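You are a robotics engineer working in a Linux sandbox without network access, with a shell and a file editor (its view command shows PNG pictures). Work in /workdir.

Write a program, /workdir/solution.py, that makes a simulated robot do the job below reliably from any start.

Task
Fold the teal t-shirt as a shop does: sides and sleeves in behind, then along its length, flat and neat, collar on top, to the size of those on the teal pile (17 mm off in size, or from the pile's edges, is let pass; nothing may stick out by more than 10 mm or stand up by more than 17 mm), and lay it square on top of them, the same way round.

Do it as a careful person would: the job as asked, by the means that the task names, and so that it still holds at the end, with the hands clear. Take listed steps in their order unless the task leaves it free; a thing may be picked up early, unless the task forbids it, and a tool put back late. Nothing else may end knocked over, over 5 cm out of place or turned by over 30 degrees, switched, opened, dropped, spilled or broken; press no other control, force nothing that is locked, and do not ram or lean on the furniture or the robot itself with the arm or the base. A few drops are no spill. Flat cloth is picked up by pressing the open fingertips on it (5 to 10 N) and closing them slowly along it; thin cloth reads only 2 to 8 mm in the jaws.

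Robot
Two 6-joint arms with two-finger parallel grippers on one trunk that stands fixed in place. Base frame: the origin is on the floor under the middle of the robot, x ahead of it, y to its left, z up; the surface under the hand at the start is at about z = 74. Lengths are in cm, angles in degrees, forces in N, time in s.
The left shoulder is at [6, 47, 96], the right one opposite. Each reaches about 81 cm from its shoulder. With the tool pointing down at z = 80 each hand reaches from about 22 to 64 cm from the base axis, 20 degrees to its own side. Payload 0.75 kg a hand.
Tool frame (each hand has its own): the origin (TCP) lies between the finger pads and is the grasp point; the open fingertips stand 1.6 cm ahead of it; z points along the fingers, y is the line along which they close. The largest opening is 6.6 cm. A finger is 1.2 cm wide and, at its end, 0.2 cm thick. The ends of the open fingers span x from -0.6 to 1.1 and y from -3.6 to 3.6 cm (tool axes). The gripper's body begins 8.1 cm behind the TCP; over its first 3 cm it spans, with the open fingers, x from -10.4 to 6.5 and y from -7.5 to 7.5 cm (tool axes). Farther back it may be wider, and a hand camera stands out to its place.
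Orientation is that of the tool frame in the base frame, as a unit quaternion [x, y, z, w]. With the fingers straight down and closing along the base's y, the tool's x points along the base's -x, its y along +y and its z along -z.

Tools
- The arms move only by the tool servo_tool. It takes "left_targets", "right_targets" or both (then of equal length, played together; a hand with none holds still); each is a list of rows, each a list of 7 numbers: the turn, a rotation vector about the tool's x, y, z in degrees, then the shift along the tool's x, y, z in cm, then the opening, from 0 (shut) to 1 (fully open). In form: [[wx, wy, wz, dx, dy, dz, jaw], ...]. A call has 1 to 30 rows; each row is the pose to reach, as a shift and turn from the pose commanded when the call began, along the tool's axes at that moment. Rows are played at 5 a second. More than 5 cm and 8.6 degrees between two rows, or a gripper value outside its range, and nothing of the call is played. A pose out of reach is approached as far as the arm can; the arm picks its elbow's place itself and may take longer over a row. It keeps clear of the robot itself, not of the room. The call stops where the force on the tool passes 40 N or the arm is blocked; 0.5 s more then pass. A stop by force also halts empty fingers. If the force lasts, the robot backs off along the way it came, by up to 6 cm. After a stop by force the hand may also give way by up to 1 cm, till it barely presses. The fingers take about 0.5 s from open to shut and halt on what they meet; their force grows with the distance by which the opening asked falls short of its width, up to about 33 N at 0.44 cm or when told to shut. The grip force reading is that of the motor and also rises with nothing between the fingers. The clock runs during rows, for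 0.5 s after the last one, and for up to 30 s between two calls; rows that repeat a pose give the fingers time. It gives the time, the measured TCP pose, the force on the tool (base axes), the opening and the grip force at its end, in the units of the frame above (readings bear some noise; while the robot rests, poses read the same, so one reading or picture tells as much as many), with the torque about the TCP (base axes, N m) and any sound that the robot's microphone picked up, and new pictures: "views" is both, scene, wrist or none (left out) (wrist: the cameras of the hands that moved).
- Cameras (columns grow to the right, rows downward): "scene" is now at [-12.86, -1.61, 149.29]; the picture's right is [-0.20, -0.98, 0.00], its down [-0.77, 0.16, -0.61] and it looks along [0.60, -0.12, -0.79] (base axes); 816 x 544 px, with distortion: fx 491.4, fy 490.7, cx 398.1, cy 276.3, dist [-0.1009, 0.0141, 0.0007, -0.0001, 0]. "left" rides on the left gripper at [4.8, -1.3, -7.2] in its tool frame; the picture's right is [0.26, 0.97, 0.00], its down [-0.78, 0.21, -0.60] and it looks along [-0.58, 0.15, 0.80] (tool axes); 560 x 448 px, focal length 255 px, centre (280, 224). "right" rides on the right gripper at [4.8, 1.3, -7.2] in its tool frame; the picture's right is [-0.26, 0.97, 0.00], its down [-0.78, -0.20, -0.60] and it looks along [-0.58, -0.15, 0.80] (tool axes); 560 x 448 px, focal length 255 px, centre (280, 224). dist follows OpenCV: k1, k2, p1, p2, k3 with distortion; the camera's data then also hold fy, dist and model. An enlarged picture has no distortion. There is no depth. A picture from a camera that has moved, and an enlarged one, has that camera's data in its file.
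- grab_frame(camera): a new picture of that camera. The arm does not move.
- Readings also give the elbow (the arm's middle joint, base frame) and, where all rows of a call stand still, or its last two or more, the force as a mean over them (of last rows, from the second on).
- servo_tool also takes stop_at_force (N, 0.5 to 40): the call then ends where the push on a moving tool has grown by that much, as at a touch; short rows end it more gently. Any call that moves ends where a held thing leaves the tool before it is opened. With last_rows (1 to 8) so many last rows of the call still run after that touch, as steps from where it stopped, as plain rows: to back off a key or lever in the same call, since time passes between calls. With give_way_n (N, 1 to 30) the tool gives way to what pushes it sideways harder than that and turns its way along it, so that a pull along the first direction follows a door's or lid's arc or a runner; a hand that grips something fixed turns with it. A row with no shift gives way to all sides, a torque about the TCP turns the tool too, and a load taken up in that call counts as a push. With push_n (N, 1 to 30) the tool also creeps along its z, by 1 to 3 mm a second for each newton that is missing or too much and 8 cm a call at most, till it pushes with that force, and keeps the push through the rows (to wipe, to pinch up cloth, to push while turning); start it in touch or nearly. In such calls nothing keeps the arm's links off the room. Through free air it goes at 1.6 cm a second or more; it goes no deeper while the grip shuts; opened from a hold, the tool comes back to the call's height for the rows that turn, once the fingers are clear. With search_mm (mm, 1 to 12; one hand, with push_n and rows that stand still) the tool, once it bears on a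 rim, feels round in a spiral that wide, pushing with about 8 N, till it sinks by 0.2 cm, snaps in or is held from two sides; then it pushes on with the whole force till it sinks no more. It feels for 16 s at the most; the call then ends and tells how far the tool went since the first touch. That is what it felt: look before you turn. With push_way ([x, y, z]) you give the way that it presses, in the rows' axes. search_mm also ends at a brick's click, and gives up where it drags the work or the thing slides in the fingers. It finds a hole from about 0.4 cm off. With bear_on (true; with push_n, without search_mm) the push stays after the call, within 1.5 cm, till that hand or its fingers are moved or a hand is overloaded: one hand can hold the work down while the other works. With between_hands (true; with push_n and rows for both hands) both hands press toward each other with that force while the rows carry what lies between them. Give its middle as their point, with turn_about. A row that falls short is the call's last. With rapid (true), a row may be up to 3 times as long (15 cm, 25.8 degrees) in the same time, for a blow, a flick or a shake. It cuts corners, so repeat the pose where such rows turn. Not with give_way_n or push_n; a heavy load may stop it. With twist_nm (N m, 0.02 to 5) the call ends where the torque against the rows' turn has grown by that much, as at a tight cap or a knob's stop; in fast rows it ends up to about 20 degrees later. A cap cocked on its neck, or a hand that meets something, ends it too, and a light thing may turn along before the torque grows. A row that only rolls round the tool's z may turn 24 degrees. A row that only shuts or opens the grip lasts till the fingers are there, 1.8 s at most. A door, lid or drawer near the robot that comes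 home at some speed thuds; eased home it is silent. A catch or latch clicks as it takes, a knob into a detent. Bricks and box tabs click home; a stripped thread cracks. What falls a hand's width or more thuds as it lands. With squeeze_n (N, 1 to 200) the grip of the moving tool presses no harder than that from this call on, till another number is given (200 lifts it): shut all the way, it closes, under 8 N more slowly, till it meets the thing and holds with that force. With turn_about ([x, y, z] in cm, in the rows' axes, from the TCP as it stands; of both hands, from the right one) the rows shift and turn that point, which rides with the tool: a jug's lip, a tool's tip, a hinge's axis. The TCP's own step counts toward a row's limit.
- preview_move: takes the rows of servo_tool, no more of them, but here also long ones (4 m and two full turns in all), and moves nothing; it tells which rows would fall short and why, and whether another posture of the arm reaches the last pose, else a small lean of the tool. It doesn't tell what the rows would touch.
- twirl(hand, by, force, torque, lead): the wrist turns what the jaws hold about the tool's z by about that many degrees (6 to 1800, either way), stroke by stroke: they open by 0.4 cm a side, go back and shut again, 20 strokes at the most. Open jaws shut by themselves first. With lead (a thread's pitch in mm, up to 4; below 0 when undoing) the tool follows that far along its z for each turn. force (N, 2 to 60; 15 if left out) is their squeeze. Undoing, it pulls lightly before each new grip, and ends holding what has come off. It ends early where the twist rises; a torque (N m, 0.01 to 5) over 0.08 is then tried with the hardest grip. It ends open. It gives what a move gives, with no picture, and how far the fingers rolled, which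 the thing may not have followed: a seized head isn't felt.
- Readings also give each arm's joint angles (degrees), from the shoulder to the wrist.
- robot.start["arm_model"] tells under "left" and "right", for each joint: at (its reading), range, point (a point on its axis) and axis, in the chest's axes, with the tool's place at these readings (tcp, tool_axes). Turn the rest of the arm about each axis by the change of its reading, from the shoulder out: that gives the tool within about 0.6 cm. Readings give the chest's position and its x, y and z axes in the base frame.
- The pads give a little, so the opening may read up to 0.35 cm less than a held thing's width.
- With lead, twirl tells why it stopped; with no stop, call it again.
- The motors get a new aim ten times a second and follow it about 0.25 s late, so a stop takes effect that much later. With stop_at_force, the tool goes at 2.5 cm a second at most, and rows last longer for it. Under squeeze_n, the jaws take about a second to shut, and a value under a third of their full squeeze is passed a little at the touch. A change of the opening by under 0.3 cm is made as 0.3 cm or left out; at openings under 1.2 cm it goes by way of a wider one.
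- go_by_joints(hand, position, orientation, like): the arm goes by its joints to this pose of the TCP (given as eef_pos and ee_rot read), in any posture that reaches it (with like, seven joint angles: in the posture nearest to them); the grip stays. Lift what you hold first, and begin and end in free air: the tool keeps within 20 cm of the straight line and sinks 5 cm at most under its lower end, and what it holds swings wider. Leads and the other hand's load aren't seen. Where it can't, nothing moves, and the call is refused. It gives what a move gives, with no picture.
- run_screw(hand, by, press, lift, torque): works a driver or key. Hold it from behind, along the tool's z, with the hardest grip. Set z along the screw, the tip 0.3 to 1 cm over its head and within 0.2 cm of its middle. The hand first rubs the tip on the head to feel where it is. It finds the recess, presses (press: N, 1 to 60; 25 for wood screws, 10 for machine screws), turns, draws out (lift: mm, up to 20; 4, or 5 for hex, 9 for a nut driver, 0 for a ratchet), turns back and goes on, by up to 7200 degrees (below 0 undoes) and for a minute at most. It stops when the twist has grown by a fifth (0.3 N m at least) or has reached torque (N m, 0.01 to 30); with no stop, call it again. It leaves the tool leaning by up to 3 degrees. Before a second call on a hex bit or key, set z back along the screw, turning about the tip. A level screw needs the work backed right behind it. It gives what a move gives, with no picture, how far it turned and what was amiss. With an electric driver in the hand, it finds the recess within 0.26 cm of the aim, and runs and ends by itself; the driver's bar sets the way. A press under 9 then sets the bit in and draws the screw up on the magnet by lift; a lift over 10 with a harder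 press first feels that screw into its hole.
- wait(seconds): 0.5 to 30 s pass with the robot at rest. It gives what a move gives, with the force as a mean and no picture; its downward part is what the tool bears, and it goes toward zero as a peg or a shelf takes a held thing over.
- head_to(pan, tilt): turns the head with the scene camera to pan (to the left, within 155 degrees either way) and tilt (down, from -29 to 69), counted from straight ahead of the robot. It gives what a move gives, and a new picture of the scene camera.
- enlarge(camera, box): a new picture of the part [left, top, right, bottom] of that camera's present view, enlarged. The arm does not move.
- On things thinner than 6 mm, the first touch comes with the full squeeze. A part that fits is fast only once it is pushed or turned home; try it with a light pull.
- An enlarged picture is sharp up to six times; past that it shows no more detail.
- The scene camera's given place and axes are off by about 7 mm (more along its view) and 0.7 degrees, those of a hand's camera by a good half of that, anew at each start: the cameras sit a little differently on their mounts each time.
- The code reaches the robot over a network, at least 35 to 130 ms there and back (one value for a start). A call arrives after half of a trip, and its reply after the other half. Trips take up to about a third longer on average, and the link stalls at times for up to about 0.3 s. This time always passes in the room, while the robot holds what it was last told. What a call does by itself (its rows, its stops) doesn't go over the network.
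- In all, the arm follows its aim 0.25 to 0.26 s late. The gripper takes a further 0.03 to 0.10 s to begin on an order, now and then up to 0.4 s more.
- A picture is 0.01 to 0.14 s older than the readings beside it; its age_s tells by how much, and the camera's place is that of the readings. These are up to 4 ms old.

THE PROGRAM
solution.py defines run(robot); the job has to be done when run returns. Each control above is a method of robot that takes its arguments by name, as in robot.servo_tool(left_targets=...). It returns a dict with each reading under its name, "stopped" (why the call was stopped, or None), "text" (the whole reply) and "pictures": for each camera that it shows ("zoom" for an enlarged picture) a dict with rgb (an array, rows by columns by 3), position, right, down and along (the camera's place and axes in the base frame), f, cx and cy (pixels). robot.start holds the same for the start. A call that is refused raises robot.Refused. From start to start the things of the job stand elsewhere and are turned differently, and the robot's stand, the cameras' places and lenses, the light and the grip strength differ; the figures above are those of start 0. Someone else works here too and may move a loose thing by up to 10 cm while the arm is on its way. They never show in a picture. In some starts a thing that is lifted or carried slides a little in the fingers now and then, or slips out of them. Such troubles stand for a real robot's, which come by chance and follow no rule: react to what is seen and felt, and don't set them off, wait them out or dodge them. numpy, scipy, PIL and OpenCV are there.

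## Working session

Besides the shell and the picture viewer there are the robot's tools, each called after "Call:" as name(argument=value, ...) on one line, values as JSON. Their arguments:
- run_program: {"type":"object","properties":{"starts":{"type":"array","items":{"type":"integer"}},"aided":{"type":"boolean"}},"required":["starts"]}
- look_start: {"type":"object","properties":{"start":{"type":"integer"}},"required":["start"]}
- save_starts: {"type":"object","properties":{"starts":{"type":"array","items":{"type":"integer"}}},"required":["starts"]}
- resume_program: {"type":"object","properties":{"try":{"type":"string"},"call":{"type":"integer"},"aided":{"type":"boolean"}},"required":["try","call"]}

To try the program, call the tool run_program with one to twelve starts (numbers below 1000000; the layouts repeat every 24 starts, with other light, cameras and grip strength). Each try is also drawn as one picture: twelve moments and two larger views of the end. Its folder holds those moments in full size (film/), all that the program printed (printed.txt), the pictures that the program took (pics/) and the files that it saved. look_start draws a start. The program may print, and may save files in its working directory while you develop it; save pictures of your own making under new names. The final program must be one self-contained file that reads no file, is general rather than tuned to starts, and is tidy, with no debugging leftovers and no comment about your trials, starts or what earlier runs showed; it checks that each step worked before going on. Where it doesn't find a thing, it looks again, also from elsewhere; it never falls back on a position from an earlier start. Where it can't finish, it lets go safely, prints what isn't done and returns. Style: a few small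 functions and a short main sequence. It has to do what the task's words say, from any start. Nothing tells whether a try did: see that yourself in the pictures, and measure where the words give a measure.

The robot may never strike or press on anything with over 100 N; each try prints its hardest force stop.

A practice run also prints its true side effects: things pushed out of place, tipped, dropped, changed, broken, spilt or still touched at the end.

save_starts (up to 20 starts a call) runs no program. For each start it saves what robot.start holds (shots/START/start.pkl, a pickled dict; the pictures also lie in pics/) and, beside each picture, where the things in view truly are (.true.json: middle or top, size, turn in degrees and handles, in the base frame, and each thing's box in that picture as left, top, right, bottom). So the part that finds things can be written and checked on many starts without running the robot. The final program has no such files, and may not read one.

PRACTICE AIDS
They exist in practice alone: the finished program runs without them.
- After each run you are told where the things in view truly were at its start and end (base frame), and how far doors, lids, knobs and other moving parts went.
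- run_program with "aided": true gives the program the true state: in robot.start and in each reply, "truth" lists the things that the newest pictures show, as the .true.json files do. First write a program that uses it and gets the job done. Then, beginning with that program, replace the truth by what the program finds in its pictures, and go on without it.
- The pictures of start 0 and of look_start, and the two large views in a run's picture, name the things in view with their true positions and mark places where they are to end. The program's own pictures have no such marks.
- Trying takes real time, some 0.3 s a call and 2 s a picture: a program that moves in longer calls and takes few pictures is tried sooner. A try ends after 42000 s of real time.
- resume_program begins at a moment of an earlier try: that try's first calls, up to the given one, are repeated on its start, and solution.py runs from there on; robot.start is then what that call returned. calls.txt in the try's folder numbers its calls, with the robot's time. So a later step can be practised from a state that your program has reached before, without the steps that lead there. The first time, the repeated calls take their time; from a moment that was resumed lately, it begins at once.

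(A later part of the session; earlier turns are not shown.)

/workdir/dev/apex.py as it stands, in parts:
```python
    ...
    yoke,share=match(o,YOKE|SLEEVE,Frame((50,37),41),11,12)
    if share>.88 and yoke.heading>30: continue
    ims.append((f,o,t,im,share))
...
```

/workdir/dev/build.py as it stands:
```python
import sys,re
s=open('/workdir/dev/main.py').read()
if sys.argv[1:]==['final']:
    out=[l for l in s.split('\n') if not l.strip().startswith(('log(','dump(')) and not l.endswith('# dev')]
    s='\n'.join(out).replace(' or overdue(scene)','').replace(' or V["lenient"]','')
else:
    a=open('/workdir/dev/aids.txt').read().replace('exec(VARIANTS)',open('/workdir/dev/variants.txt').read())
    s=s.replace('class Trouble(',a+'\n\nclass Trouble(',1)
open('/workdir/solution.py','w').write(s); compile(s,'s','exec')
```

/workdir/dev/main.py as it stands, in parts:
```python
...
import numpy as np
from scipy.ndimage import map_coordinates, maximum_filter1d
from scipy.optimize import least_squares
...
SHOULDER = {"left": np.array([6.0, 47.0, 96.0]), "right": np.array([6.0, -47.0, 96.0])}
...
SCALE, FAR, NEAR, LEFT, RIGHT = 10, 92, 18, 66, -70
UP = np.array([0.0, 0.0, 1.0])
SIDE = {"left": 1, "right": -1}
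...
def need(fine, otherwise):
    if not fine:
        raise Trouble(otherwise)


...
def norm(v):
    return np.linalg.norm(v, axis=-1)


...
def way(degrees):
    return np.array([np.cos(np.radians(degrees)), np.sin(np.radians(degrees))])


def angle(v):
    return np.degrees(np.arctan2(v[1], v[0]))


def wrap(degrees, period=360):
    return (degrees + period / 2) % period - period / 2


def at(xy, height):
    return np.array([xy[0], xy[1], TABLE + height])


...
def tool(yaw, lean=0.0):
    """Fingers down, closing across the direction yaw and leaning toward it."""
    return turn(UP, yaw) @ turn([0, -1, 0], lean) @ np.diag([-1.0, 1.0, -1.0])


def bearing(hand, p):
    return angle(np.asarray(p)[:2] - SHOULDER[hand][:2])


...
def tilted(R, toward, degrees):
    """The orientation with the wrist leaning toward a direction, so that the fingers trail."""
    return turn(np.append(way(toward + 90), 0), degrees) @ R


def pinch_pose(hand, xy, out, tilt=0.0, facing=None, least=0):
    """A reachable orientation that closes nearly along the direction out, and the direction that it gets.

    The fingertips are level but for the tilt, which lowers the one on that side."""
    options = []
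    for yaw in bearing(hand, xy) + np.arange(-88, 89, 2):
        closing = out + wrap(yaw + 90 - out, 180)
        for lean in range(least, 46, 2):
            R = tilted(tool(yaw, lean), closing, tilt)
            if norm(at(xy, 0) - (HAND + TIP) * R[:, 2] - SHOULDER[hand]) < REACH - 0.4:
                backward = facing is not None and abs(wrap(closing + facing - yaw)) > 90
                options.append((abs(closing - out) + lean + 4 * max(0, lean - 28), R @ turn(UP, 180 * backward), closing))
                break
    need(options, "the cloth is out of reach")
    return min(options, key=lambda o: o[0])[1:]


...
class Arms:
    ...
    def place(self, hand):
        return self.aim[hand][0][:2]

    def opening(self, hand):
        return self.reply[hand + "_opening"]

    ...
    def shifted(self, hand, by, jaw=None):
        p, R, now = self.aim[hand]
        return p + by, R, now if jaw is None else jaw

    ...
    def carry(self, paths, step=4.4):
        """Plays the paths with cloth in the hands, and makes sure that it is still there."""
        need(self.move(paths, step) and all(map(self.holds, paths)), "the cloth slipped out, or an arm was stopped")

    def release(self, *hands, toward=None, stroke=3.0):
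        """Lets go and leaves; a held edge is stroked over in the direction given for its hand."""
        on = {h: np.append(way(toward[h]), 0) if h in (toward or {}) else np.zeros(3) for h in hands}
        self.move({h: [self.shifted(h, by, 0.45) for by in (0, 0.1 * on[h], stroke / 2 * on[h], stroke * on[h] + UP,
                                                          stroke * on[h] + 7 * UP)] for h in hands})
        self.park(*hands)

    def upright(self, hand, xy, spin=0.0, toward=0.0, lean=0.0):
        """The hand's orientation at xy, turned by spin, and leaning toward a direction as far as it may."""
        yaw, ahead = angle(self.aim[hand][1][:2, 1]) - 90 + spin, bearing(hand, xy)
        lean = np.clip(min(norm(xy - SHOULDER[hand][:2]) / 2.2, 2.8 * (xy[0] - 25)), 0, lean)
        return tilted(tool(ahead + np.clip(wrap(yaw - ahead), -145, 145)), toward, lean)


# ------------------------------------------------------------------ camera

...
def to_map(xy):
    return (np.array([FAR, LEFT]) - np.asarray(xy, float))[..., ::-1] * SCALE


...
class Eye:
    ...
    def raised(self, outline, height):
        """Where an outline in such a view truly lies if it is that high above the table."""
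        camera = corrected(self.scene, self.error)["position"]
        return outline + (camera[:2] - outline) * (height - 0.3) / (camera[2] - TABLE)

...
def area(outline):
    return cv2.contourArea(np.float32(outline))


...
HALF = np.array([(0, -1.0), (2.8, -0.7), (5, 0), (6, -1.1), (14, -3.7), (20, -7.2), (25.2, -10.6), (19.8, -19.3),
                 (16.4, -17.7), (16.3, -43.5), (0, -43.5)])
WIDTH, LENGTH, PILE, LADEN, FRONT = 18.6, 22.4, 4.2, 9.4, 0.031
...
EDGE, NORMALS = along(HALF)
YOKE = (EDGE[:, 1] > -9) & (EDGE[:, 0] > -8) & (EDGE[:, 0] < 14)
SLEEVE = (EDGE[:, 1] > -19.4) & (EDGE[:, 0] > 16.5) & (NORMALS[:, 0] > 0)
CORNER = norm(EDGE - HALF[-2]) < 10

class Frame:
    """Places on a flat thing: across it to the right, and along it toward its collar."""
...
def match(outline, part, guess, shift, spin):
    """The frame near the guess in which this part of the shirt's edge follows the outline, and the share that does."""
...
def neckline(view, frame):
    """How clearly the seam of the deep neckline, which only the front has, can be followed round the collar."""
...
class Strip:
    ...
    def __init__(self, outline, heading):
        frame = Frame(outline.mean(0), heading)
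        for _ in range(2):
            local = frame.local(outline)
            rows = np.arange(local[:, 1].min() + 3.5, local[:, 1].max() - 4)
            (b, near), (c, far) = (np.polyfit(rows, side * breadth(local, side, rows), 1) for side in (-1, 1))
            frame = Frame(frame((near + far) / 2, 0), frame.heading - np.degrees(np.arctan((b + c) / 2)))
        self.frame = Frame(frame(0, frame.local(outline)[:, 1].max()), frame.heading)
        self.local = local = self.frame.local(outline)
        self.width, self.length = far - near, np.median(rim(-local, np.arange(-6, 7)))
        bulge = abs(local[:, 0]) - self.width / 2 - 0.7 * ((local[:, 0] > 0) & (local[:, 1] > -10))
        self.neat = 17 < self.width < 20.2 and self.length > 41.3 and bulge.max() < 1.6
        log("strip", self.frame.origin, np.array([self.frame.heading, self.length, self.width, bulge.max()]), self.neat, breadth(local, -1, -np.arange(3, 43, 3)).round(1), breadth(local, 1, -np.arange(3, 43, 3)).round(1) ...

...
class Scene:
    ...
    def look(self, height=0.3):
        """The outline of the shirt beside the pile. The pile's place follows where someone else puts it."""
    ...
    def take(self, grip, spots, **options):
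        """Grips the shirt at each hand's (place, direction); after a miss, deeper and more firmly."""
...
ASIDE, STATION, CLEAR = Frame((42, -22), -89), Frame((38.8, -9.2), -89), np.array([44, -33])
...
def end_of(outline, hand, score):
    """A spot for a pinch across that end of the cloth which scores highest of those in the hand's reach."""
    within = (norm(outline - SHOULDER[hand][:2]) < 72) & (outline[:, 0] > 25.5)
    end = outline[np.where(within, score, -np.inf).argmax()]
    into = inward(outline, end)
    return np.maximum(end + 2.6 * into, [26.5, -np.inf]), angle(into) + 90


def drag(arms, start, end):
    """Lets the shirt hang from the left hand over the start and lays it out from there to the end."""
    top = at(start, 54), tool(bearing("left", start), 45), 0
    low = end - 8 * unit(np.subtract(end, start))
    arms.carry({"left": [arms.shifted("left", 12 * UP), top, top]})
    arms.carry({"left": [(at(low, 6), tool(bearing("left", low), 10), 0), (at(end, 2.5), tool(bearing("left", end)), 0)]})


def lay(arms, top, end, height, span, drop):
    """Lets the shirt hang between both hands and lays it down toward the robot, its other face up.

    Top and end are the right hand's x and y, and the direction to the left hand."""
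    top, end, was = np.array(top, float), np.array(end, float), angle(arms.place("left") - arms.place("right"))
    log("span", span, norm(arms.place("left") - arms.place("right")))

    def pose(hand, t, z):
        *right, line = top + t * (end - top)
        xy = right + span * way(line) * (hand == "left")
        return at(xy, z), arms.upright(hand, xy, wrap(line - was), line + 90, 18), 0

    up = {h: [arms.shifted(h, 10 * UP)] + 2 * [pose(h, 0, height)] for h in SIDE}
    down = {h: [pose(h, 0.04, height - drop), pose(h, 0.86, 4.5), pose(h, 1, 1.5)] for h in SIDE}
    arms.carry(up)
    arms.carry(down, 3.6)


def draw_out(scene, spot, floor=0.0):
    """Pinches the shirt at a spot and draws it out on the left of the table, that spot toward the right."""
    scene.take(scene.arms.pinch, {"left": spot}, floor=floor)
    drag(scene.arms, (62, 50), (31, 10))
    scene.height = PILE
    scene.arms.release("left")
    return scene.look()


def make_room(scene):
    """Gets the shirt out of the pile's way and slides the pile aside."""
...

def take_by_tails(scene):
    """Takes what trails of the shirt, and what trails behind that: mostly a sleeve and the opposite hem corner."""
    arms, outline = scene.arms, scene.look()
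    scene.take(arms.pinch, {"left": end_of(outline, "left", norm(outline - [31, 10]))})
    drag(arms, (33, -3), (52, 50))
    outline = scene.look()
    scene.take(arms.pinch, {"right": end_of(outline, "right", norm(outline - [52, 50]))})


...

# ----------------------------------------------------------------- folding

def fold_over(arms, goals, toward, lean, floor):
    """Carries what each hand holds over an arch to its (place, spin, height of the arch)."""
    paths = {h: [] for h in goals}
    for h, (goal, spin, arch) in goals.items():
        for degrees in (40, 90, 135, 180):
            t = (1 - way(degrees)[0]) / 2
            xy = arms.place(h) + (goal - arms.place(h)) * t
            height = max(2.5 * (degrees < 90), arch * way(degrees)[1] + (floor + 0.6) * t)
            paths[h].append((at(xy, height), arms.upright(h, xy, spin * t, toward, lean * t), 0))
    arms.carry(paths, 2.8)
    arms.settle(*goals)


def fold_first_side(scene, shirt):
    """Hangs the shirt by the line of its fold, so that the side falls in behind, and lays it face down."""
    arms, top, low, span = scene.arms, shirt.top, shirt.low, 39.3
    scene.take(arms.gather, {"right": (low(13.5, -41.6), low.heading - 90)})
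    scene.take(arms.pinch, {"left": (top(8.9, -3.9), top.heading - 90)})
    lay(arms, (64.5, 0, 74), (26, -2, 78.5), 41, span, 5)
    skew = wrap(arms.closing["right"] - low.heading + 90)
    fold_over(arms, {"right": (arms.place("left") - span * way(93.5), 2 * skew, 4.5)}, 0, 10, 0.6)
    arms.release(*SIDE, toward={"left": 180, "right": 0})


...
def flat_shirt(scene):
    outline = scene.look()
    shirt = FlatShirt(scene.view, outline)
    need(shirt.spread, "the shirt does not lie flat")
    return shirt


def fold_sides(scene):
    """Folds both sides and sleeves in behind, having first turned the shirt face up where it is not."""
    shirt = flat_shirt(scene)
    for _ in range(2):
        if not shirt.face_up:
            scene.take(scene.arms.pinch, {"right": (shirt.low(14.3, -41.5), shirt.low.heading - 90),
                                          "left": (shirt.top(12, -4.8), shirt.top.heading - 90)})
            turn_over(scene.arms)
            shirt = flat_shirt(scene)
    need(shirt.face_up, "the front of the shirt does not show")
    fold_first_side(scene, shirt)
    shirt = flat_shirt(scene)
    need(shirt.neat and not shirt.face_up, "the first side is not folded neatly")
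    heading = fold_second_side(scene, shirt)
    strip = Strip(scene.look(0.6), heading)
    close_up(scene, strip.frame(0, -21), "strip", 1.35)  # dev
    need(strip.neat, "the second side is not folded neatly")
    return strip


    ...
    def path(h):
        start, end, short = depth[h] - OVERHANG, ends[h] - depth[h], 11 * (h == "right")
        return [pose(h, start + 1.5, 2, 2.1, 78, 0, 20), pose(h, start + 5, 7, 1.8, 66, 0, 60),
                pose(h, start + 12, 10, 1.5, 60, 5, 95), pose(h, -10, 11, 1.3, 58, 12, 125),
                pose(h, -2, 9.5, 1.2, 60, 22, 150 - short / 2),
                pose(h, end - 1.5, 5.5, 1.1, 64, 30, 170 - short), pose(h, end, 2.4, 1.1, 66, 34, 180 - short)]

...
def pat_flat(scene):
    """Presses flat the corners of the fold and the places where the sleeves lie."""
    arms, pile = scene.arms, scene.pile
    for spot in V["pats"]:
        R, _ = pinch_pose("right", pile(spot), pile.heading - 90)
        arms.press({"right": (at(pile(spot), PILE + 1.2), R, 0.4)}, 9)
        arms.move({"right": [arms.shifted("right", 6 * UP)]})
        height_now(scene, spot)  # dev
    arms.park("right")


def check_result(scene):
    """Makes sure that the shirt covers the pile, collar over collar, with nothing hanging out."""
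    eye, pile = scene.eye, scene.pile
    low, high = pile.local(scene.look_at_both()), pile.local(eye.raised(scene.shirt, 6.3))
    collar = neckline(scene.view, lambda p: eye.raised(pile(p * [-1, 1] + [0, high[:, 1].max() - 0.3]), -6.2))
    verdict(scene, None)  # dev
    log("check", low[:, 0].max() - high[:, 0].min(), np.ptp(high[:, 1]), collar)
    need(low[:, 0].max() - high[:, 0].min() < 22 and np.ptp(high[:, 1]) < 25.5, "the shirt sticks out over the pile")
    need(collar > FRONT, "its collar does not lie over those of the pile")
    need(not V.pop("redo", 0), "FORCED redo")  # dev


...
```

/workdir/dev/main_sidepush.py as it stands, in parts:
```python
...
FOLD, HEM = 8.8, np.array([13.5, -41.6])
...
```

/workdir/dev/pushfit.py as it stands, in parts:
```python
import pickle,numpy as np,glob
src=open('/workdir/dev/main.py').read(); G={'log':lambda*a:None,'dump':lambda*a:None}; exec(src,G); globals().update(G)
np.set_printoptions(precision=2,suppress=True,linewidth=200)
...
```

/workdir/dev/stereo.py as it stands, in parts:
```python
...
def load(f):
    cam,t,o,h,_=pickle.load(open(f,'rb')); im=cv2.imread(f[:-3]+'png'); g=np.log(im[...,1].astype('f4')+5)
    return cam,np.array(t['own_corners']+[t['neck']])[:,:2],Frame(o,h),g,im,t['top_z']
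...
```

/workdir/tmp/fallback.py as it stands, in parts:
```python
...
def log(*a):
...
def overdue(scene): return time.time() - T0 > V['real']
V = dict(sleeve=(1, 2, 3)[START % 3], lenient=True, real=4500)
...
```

View /workdir/tmp/a.jpg

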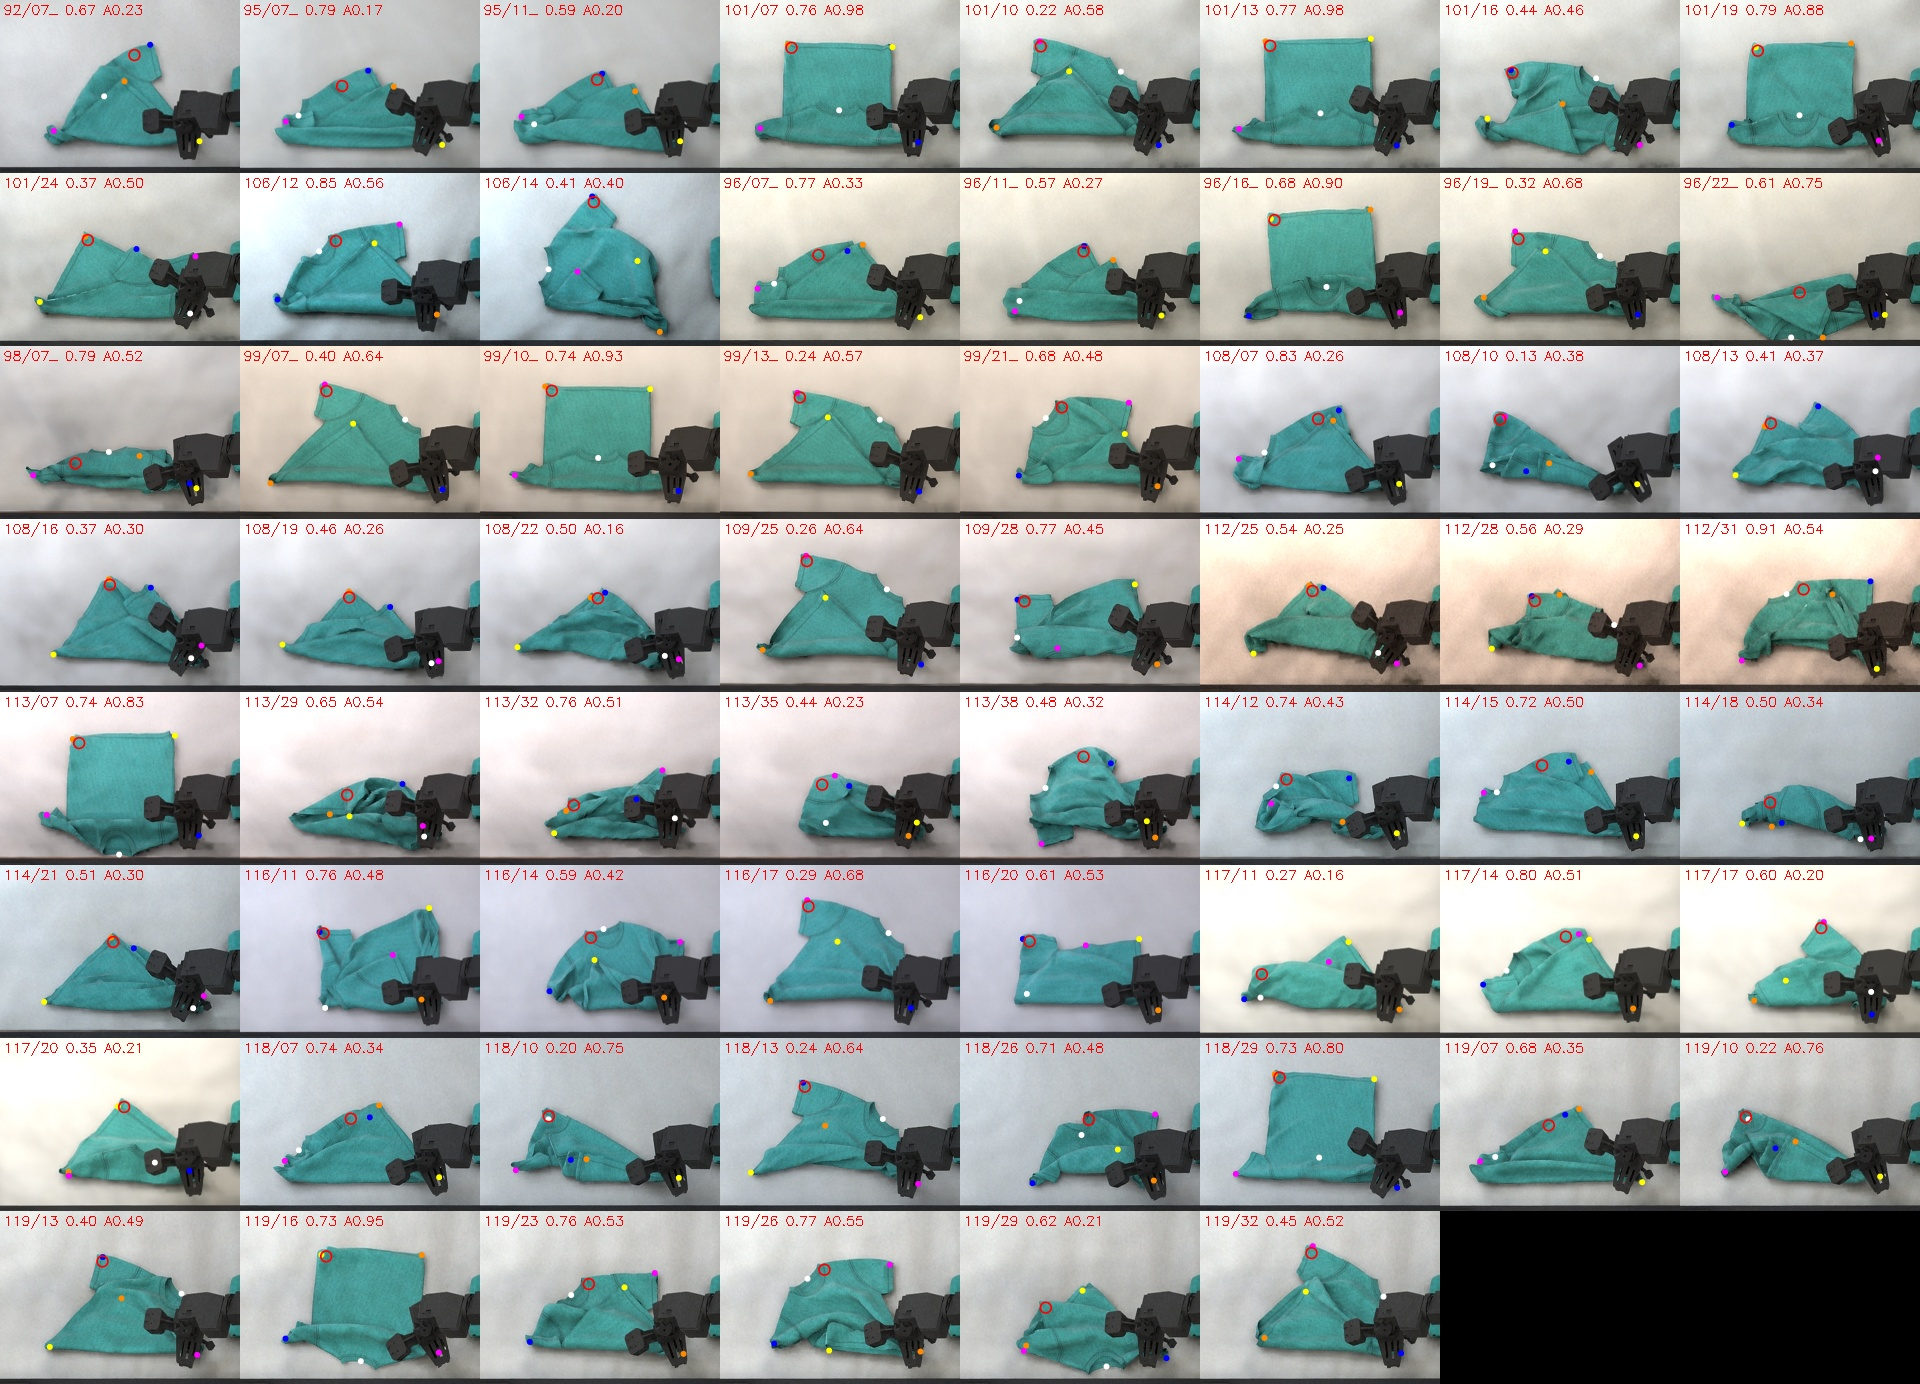

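```bash
cd /workdir; python3 - <<'EOF'
import re
s=open('dev/main.py').read()
def rep(a,b,n=1):
    global s
    assert s.count(a)==n,(a,s.count(a)); s=s.replace(a,b)
rep("from scipy.ndimage import map_coordinates, maximum_filter1d","from scipy.ndimage import map_coordinates, maximum_filter1d, uniform_filter1d")
# upright -> free function
a=s.index("    def upright(self, hand"); b=s.index("# ------------------------------------------------------------------ camera")
s=s[:a].rstrip()+"\n\n\n"+s[b:]
rep('''def pinch_pose(hand, xy, out,''','''def upright(hand, xy, yaw, toward, lean):
    """A hand's orientation at xy, turned to the yaw and leaning toward a direction as far as it may."""
    ahead = bearing(hand, xy)
    lean = np.clip(min(norm(xy - SHOULDER[hand][:2]) / 2.2, 2.8 * (xy[0] - 25)), 0, lean)
    return tilted(tool(ahead + np.clip(wrap(yaw - ahead), -145, 145)), toward, lean)


def pinch_pose(hand, xy, out,''')
rep('''    def opening(self, hand):''','''    def yaw(self, hand):
        return angle(self.aim[hand][1][:2, 1]) - 90

    def apart(self):
        return norm(self.pose("left")[0] - self.pose("right")[0])

    def opening(self, hand):''')
rep("arms.upright(h, xy, spin * t, toward, lean * t)","upright(h, xy, arms.yaw(h) + spin * t, toward, lean * t)")
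a=s.index("def lay(arms"); b=s.index("def draw_out(")
s=s[:a]+'''def lay(arms, top, end, span, widest, height=None):
    """Lets the shirt hang taut between both hands and lays it down toward the robot, its other face up.

    Top and end are the right hand's x and y, and the direction to the left hand.
    The closer the hands, the farther the shirt hangs down, and the higher the laying begins."""
    top, end = np.array(top, float), np.array(end, float)
    yaw = {h: arms.yaw(h) - angle(arms.place("left") - arms.place("right")) for h in SIDE}
    log("span", span, norm(arms.place("left") - arms.place("right")))

    def pose(hand, t, z):
        *right, line = top + t * (end - top)
        xy = right + span * way(line) * (hand == "left")
        return at(xy, z), upright(hand, xy, yaw[hand] + line, line + 90, 18), 0

    hang = height + 4 if height else 46
    arms.carry({h: [arms.shifted(h, 10 * UP), pose(h, 0, hang)] for h in SIDE})
    while span < widest and span - arms.apart() < 1.4:
        span = min(span + 1.7, widest)
        arms.carry({"left": [pose("left", 0, hang)]})
        log("  stretch", round(span, 1), round(span - arms.apart(), 2))
    span = min(span, arms.apart() + 1.2)
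    log("taut", round(span, 1))
    if V["shake"] and not height: shake(arms, *SIDE)  # dev
    stages = (0.04, height or np.clip(64 - 0.6 * span, 36, 45)), (0.86, 4.5), (1, 1.5)
    arms.carry({h: [pose(h, t, z) for t, z in stages] for h in SIDE}, 3.6)


'''+s[b:]
a=s.index("def take_by_tails("); b=s.index("# ----------------------------------------------------------------- folding")
s=s[:a]+'''def far_corner(outline, toward=25):
    """A spot for the left hand at the corner that stands out farthest in a direction."""
    sharp = norm(outline - uniform_filter1d(outline, 8 * SCALE, axis=0, mode="wrap"))
    return end_of(outline, "left", outline @ way(toward) + 7 * sharp - 12 * (outline[:, 0] < 37))


def take_by_tails(scene, outline):
    """Takes what trails of the shirt, and what trails behind that: mostly a sleeve and the opposite hem corner."""
    scene.take(scene.arms.pinch, {"left": end_of(outline, "left", norm(outline - [31, 10]))})
    drag(scene.arms, (33, -3), (52, 50))
    outline = scene.look()
    scene.take(scene.arms.pinch, {"right": end_of(outline, "right", norm(outline - [52, 50]))})


def take_across(scene, outline):
    """Takes a shirt that lies fairly open by its far sleeve and its near hem corner."""
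    scene.take(scene.arms.pinch, {"left": far_corner(outline), "right": end_of(outline, "right", outline @ way(-128))})


def open_up(scene):
    """Lays the held shirt down, and again by its far corner, till it lies folded from a sleeve to a hem corner."""
    arms = scene.arms
    for left in range(4, -1, -1):
        lay(arms, (63, -1, 90), (29, 0, 86), norm(arms.place("left") - arms.place("right")) + 2, 51.5)
        arms.release("left")
        outline = scene.look()
        yoke, share = match(outline, YOKE | SLEEVE, Frame((50, 37), 41), 11, 12)
        _, hem_shows = match(outline, HEM, Frame((15.5, 23), 180), 10, 12)
        log("diag", yoke.origin, np.array([yoke.heading, share, area(outline), hem_shows]))
        if share > 0.86 and yoke.heading > 30:
            return yoke
        need(left and not overdue(scene), "the shirt does not open")
        if hem_shows > 0.78 and area(outline) > 880:
            arms.release("right")
            take_across(scene, draw_out(scene, far_corner(outline, 35)))
        else:
            scene.take(arms.pinch, {"left": far_corner(outline)})


def turn_over(arms):
    """Lays the shirt, which is held by a shoulder and a hem corner, on its other face."""
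    lay(arms, (65, -3, 73), (27.5, 2, 81), min(norm(arms.place("left") - arms.place("right")) + 2, 39), 39, 39)
    arms.release(*SIDE)


def spread(scene):
    """Stretches the shirt from a sleeve to the opposite hem corner, then lays it flat by its far side."""
    crowded = scene.height > PILE or scene.pile is scene.home or norm(scene.pile.origin - ASIDE.origin) > 6
    if crowded:
        make_room(scene)
    outline = scene.look()
    (take_across if area(outline) > 930 and not crowded else take_by_tails)(scene, outline)
    yoke = open_up(scene)
    scene.take(scene.arms.pinch, {"left": (yoke(12, -4.8), yoke.heading - 90)})
    turn_over(scene.arms)


'''+s[b:]
rep("CORNER = norm(EDGE - HALF[-2]) < 10","CORNER, HEM = norm(EDGE - HALF[-2]) < 10, EDGE[:, 1] < -29")
rep("lay(arms, (64.5, 0, 74), (26, -2, 78.5), 41, span, 5)","lay(arms, (64.5, 0, 74), (26, -2, 78.5), span, span, 36)")
rep('''    for _ in range(2):
        if not shirt.face_up:
            scene.take(scene.arms.pinch, {"right": (shirt.low(14.3, -41.5), shirt.low.heading - 90),
                                          "left": (shirt.top(12, -4.8), shirt.top.heading - 90)})
            turn_over(scene.arms)
            shirt = flat_shirt(scene)
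''','''    if not shirt.face_up:
        scene.take(scene.arms.pinch, {"right": (shirt.low(14.3, -41.5), shirt.low.heading - 90),
                                      "left": (shirt.top(12, -4.8), shirt.top.heading - 90)})
        turn_over(scene.arms)
        shirt = flat_shirt(scene)
''')
rep('for spot in V["pats"]:','for spot in ((7, -9.3), (-7, -9.3), (-5.5, -3.5), (6, -3.5), (-6, 2)):')
rep('''    need(not V.pop("redo", 0), "FORCED redo")  # dev\n''','')
open('dev/main.py','w').write(s)
EOF
cat dev/checktest.py; grep -h "look .*flat_shirt" runs/03[145]*/log.txt | awk '{print $5}' | sort -n | tr '\n' ' '
```

```text
import sys,glob,pickle,cv2,numpy as np,os
os.chdir('/workdir/tmp'); sys.path.insert(0,'/workdir')
import solution as S; from solution import *
S.verdict=lambda *a:0; S.note=lambda *a:0; S.log=print
for d in sorted(sum((glob.glob(f'/workdir/runs/{r}_*') for r in sys.argv[1:]),[])):
    fs=sorted(glob.glob(d+'/*check_result.pkl'))
    if not fs: continue
    o,t,po,ph,ft=pickle.load(open(fs[-1],'rb')); v=cv2.imread(fs[-1][:-3]+'png')[...,::-1]; st=pickle.load(open(glob.glob(d+'/*_start.pkl')[0],'rb'))
    e=Eye.__new__(Eye); e.error=st[1]; e.scene=dict(position=st[2],right=[0,-1,0],down=[-.77,0,-.64],along=[.64,0,-.77]); e.views=lambda:[v]
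    s=Scene.__new__(Scene); s.eye=e; s.pile=Frame(po,ph); print(d[-11:],end=' ')
    try: check_result(s)
    except Trouble as t: print('   ->',t)
537 758 917 923 939 944 946 950 966 980 985 997 999 1017 1021 1029 1059 1060 1064 1066 1071 1073 1077 1079 1085 1094 1095 1103 1104 1110 1113 1121 1128 1138 1140 1142 1147 1160 1161 1162 1169 1177 1178 1180 1181 1184 1190 1207 1207 1212 1215 1220 1221 1231 1242 
```

```bash
cd /workdir; python3 - <<'EOF'
s=open('dev/main.py').read()
def rep(a,b,n=1):
    global s
    assert s.count(a)==n,(a,s.count(a)); s=s.replace(a,b)
rep("def lay(arms, top, end, span, widest, height=None):","def lay(arms, top, end, span, widest, low, high):")
rep('''    hang = height + 4 if height else 46
    arms.carry({h: [arms.shifted(h, 10 * UP), pose(h, 0, hang)] for h in SIDE})
''','''    arms.carry({h: [arms.shifted(h, 10 * UP)] + 2 * [pose(h, 0, high)] for h in SIDE})
''')
rep('[pose("left", 0, hang)]','[pose("left", 0, high)]')
rep('''if V["shake"] and not height: shake''','''if V["shake"] and widest != 39.3: shake''')
rep("stages = (0.04, height or np.clip(64 - 0.6 * span, 36, 45)), (0.86, 4.5), (1, 1.5)","stages = (0.04, np.clip(low + 0.6 * (widest - 4 - span), low, high)), (0.86, 4.5), (1, 1.5)")
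rep('''norm(arms.place("left") - arms.place("right")) + 2, 51.5)''','''arms.apart() + 2, 51.5, 36, 45)''')
rep('''min(norm(arms.place("left") - arms.place("right")) + 2, 39), 39, 39)''','''min(arms.apart() + 2, 39), 39, 39, 42)''')
rep("span, span, 36)","span, span, 36, 41)")
rep('''    collar = neckline(scene.view, lambda p: eye.raised(pile(p * [-1, 1] + [0, high[:, 1].max() - 0.3]), -6.2))
''','''    collar = max(neckline(scene.view, lambda p: eye.raised(pile(p * [side, 1] + [u, high[:, 1].max() - 0.3]), -6.2))
                 for side in (-1, 1) for u in np.arange(-1.5, 1.6, 0.5))
''')
open('dev/main.py','w').write(s)
EOF
echo "V = dict(real=7500, shake=0)" > dev/variants.txt; python3 dev/build.py; python3 dev/checktest.py 031 034 035; python3 dev/apex.py 0 72 031 034 035 >/dev/null; sed -i "s/xy,_=end_of.*/xy,_=far_corner(o,35 if a>.78 else 25)/; s/_,a=match.*/_,a=match(o,HEM,Frame((15.5,23),180),10,12)/; s/share>.88/share>.86/" dev/apex.py;  python3 dev/apex.py 0 72 031 034 035
```

```text
031_start84 check 19.329252953659832 23.682033545342215 0.07393629119707308
031_start85 check 20.160227842174983 23.220984957380967 0.0758357105735982
031_start86 check 20.316809777051397 23.741079263025483 0.06895404268245663
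031_start87 check 20.184903465040456 23.687556112640436 0.05677094793285176
031_start88 check 18.801125997250267 23.845432354352987 0.07974744125047314
031_start90 check 20.094760866869514 25.01610033286788 0.059715496796755876
031_start91 check 21.452971668103345 24.135129043514866 0.07661866547606241
031_start93 check 21.45073863360014 23.571631401149624 0.05385251263899681
34_start100 check 19.310668228903012 23.69279767886053 0.07762681478682434
34_start102 check 19.47010547396895 23.734473655598634 0.07604351420948414
34_start103 check 21.091324607627094 23.5663150953663 0.07347272626674506
34_start104 check 19.872379512090546 23.914274721166777 0.07436091799892233
34_start105 check 18.987199162881332 23.567341644690497 0.07685353451032886
34_start107 check 20.23217046350456 23.144501254889633 0.0765758548789123
034_start97 check 19.464764719697804 22.836218579693462 0.07608013413258717
034_start98 check 20.66095296713584 22.855192024621502 0.07676838652029339
35_start108 check 19.846278523733204 22.578291007667886 0.07589385496867661
35_start109 check 18.481815046756516 22.972136633543418 0.06853338500103731
35_start110 check 20.090406678949396 23.23350449760629 0.07524160864821586
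35_start111 check 18.76628533872463 23.39457508992894 0.0759051850460144
35_start112 check 19.00435226358495 23.642244088935907 0.06774727601981749
35_start113 check 19.488761402302465 23.66687958490288 0.06544599521298855
35_start115 check 19.747151539243525 23.32258301795204 0.07349290562978755
62
```

View /workdir/tmp/a.jpg

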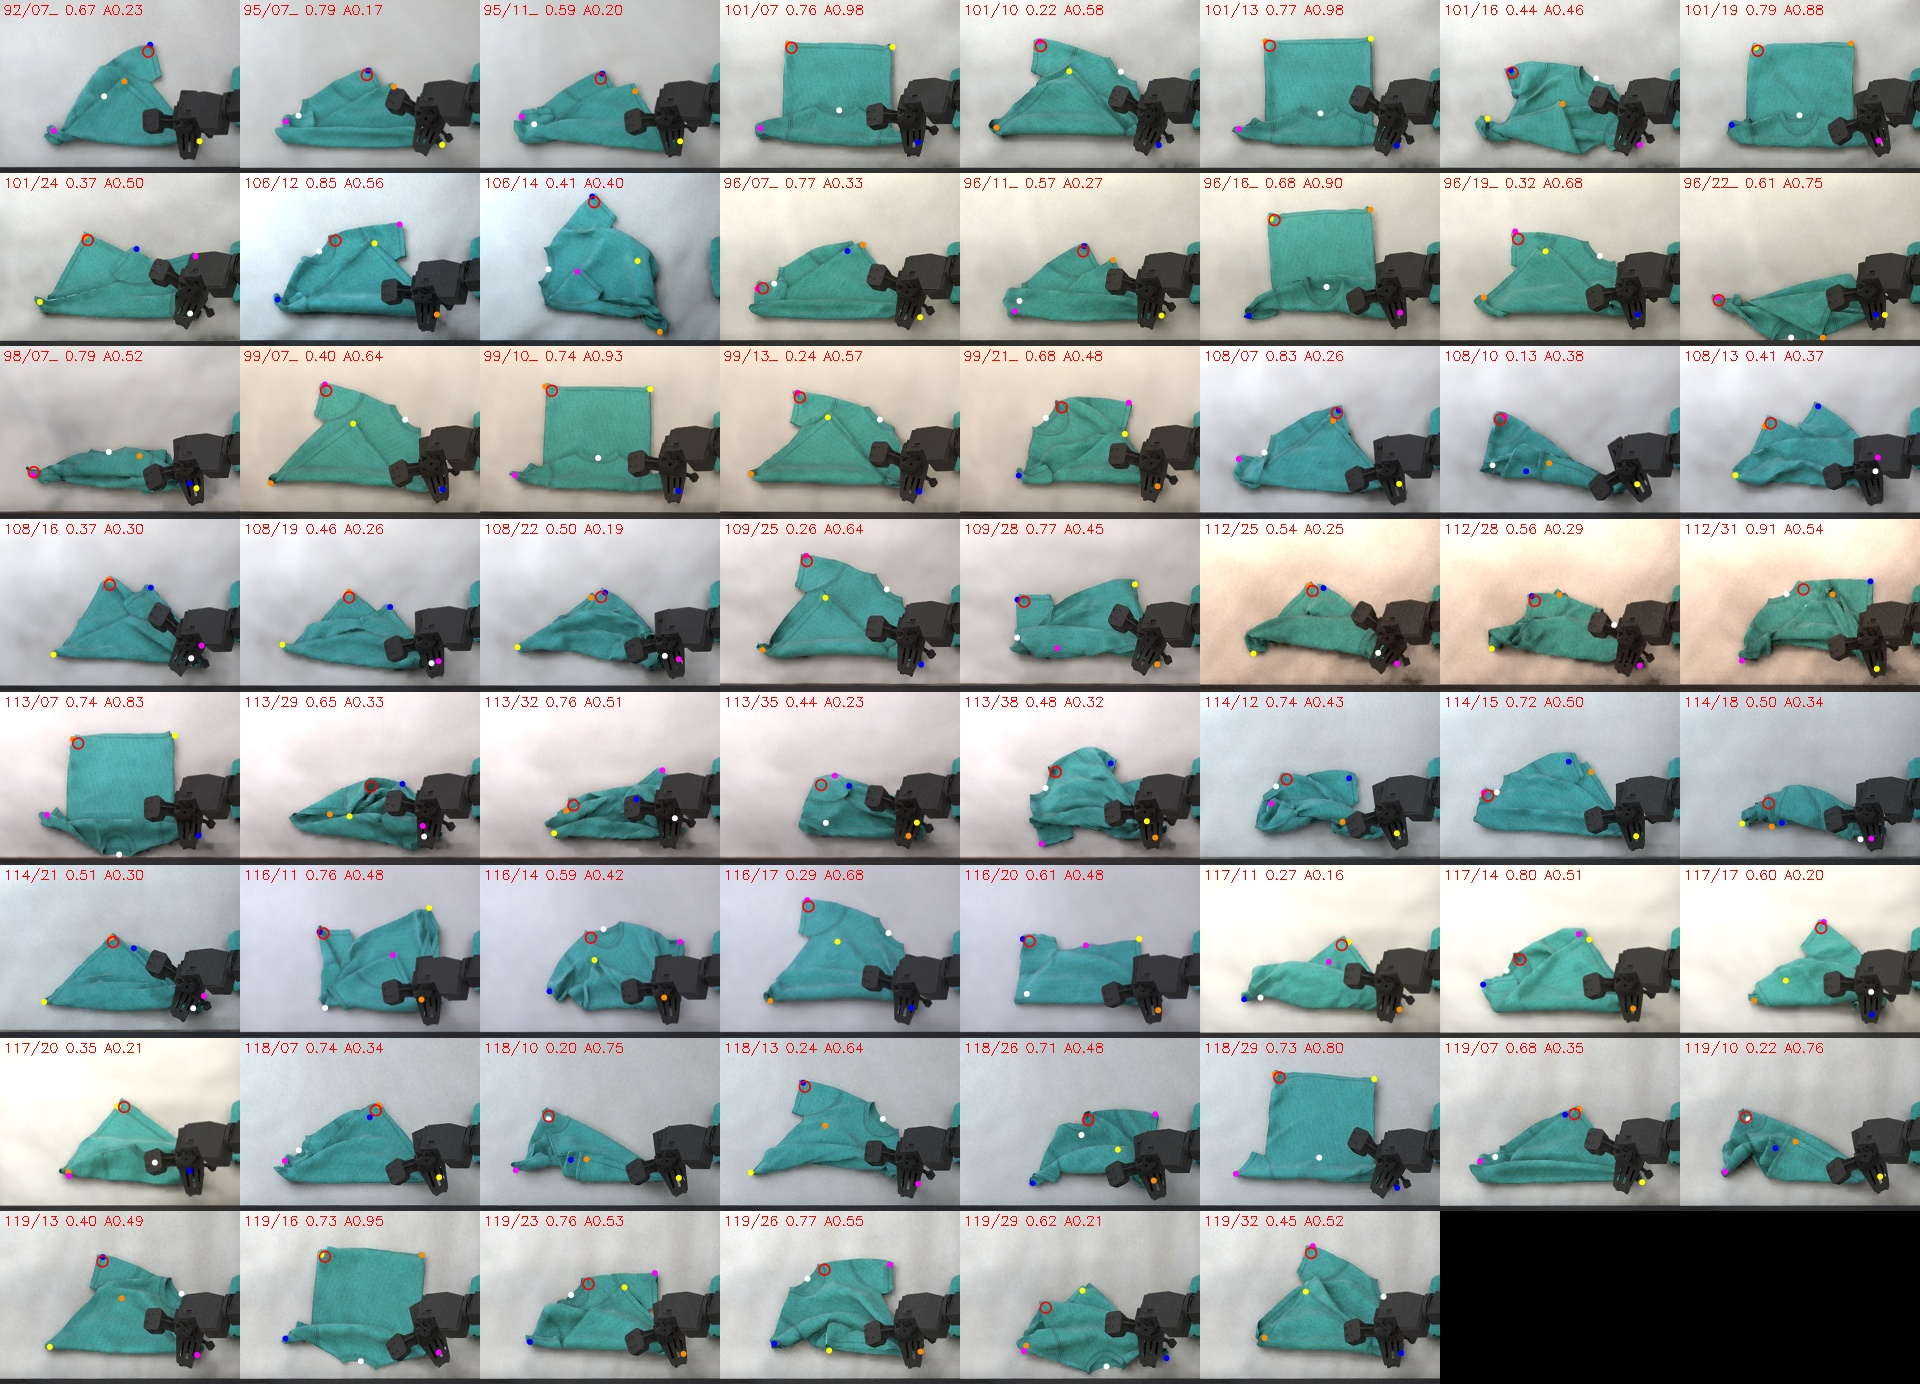

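```bash
cd /workdir; sed -i 's/ - 12 \* (outline\[:, 0\] < 37))/ - 30 * (outline[:, 0] < outline[:, 0].mean() + 3))/' dev/main.py; grep -n "7 \* sharp" dev/main.py; python3 dev/build.py; python3 - <<'EOF'
import glob,cv2,pickle,numpy as np,sys,os
os.chdir('/workdir/tmp'); sys.path.insert(0,'/workdir')
from solution import *
ims=[]
for d in ['031_start87','031_start93','031_start90','031_start91','034_start103','035_start108','035_start113','035_start109']:
    f=sorted(glob.glob(f'/workdir/runs/{d}/*check_result.pkl'))[-1]; o,t,po,ph,ft=pickle.load(open(f,'rb')); im=cv2.imread(f[:-3]+'png'); c=np.int32(to_map(po+[3,0]))
    im=im[c[1]-190:c[1]+190,c[0]-190:c[0]+190]; im=np.clip(im*1.4,0,255).astype('u1'); cv2.putText(im,d,(3,14),0,.5,(0,0,255),1); ims.append(im)
    print(d,[l[:230] for l in open(f'/workdir/runs/{d}/log.txt') if 'TRUE' in l and 'laid' in l][1:2])
cv2.imwrite('a.jpg',np.vstack([np.hstack(ims[:4]),np.hstack(ims[4:])]))
EOF
```

```text
862:    return end_of(outline, "left", outline @ way(toward) + 7 * sharp - 30 * (outline[:, 0] < outline[:, 0].mean() + 3))
031_start87 ['[9168|372] 24_z_laid TRUE 82.3 [[9.8, -11.8], [8.3, 6.5], [-9.3, 5.4], [-10.1, -12.4]] [2.89 5.81] [[-8.7, 5.5], [3.2, 4.3], [0.7, -6.7], [-8.1, -6.9]]\n']
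031_start93 ['[7885|309] 20_z_laid TRUE 82.4 [[10.9, -8.7], [8.3, 9.1], [-10.3, 7.7], [-8.8, -9.9]] [ 1.63 10.14] [[-8.2, 8.2], [2.3, 4.6], [-2.6, 0.1], [-6.6, -4.3]]\n']
031_start90 ['[7963|304] 20_z_laid TRUE 81.8 [[8.7, 10.0], [-7.5, 11.1], [-11.1, -8.8], [9.1, -12.3]] [ 0.45 12.51] [[-4.9, 6.0], [2.8, 3.3], [-0.3, -3.7], [-5.6, -4.1]]\n']
031_start91 ['[7209|296] 20_z_laid TRUE 82.0 [[9.7, -11.0], [5.8, 10.5], [-10.0, 9.9], [-9.6, -11.6]] [-3.18 11.34] [[-7.0, 6.1], [0.5, 4.4], [2.9, -5.0], [-6.1, -1.5]]\n']
034_start103 ['[5582|283] 22_z_laid TRUE 82.1 [[9.3, -10.8], [8.6, 9.5], [-9.0, 10.4], [-8.7, -10.0]] [-1.17 11.07] [[-5.1, 8.6], [2.0, 6.5], [2.6, -4.2], [-3.5, -5.3]]\n']
035_start108 ['[13094|635] 39_z_laid TRUE 82.0 [[8.9, 7.2], [-9.6, 9.1], [-8.9, -10.8], [8.4, -11.4]] [ 0.06 10.14] [[-2.5, 7.0], [4.3, 7.1], [-2.1, -3.9], [-4.1, -1.8]]\n']
035_start113 ['[7060|377] 25_z_laid TRUE 81.4 [[10.7, 8.3], [-8.8, 9.6], [-9.8, -10.1], [9.7, -11.2]] [ 0.21 11.51] [[-6.7, 6.3], [4.3, 6.5], [3.4, -4.9], [-6.4, -2.4]]\n']
035_start109 ['[6555|310] 21_z_laid TRUE 81.7 [[9.7, 9.9], [-6.5, 12.5], [-8.2, -9.1], [10.6, -9.8]] [-0.05 12.34] [[-2.2, 7.6], [4.4, 7.3], [3.8, -3.9], [-1.2, -4.4]]\n']
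```

View /workdir/tmp/a.jpg

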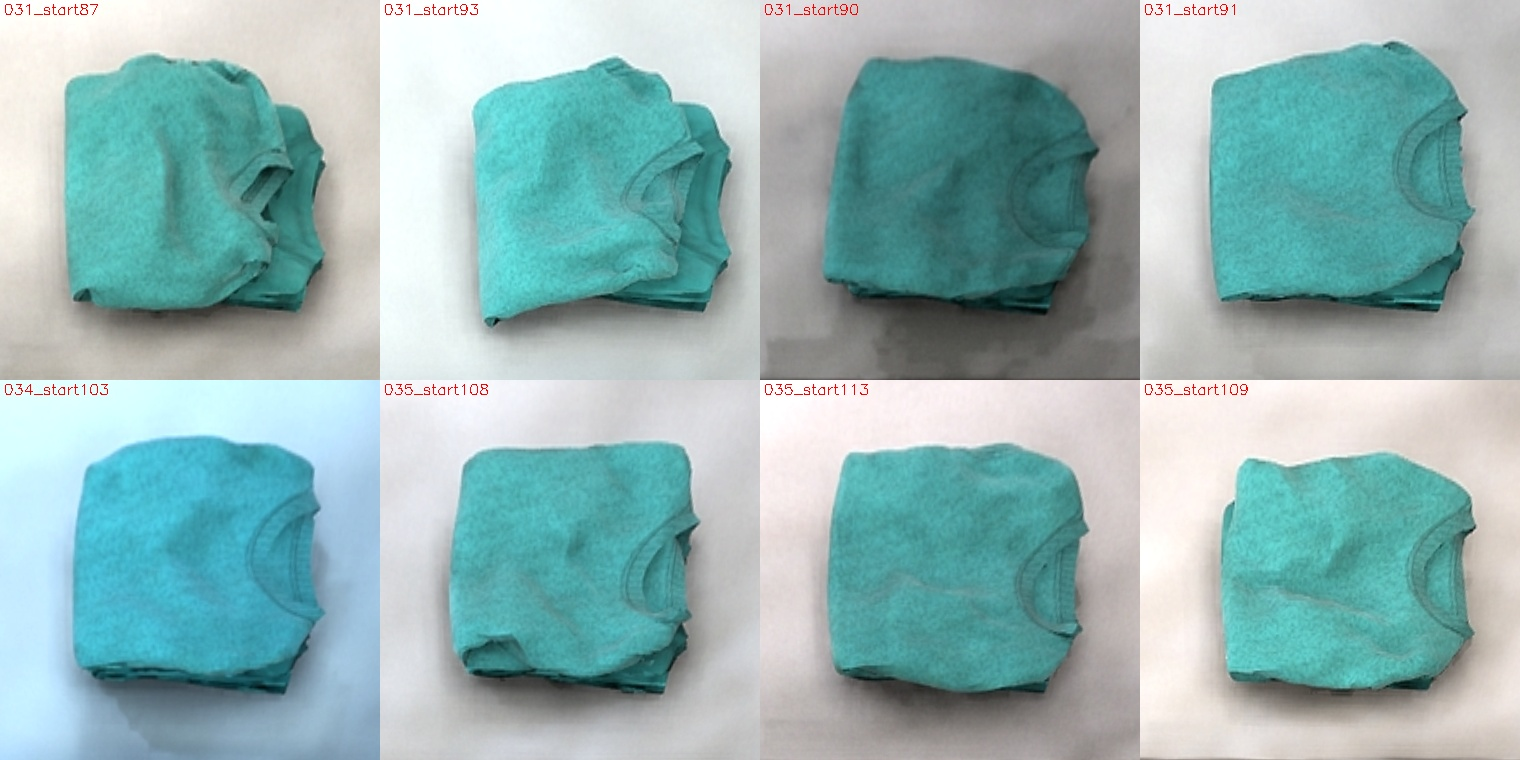

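```bash
cd /workdir; python3 - <<'EOF'
s=open('dev/main.py').read()
a='''    collar = max(neckline(scene.view, lambda p: eye.raised(pile(p * [side, 1] + [u, high[:, 1].max() - 0.3]), -6.2))
                 for side in (-1, 1) for u in np.arange(-1.5, 1.6, 0.5))
'''
b='''    collar = max(min(neckline(scene.view, lambda p: eye.raised(pile(p * [side, 1] + [u, high[:, 1].max() - 0.3]), -6.2))
                     for side in (-1, 1)) for u in np.arange(-3, 3.1, 0.5))
'''
assert a in s; open('dev/main.py','w').write(s.replace(a,b))
EOF
python3 dev/build.py; python3 dev/checktest.py 031 034 035
```

```text
031_start84 check 19.329252953659832 23.682033545342215 0.04417103785102477
031_start85 check 20.160227842174983 23.220984957380967 0.058392268124401146
031_start86 check 20.316809777051397 23.741079263025483 0.061156232906811006
031_start87 check 20.184903465040456 23.687556112640436 0.048011930891364143
031_start88 check 18.801125997250267 23.845432354352987 0.0704598134383372
031_start90 check 20.094760866869514 25.01610033286788 0.0569931643655
031_start91 check 21.452971668103345 24.135129043514866 0.061624082193851
031_start93 check 21.45073863360014 23.571631401149624 0.04968937691303638
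34_start100 check 19.310668228903012 23.69279767886053 0.04549778754762634
34_start102 check 19.47010547396895 23.734473655598634 0.04474420802072183
34_start103 check 21.091324607627094 23.5663150953663 0.058162565910449555
34_start104 check 19.872379512090546 23.914274721166777 0.058281968422638164
34_start105 check 18.987199162881332 23.567341644690497 0.05445540620410898
34_start107 check 20.23217046350456 23.144501254889633 0.07368160680302366
034_start97 check 19.464764719697804 22.836218579693462 0.06857290916310657
034_start98 check 20.66095296713584 22.855192024621502 0.07007878153628984
35_start108 check 19.846278523733204 22.578291007667886 0.04070740522639626
35_start109 check 18.481815046756516 22.972136633543418 0.05187943048983455
35_start110 check 20.090406678949396 23.23350449760629 0.06522548215878092
35_start111 check 18.76628533872463 23.39457508992894 0.05190686542798186
35_start112 check 19.00435226358495 23.642244088935907 0.06290043844671658
35_start113 check 19.488761402302465 23.66687958490288 0.04839710505005483
35_start115 check 19.747151539243525 23.32258301795204 0.06713335582292611
```

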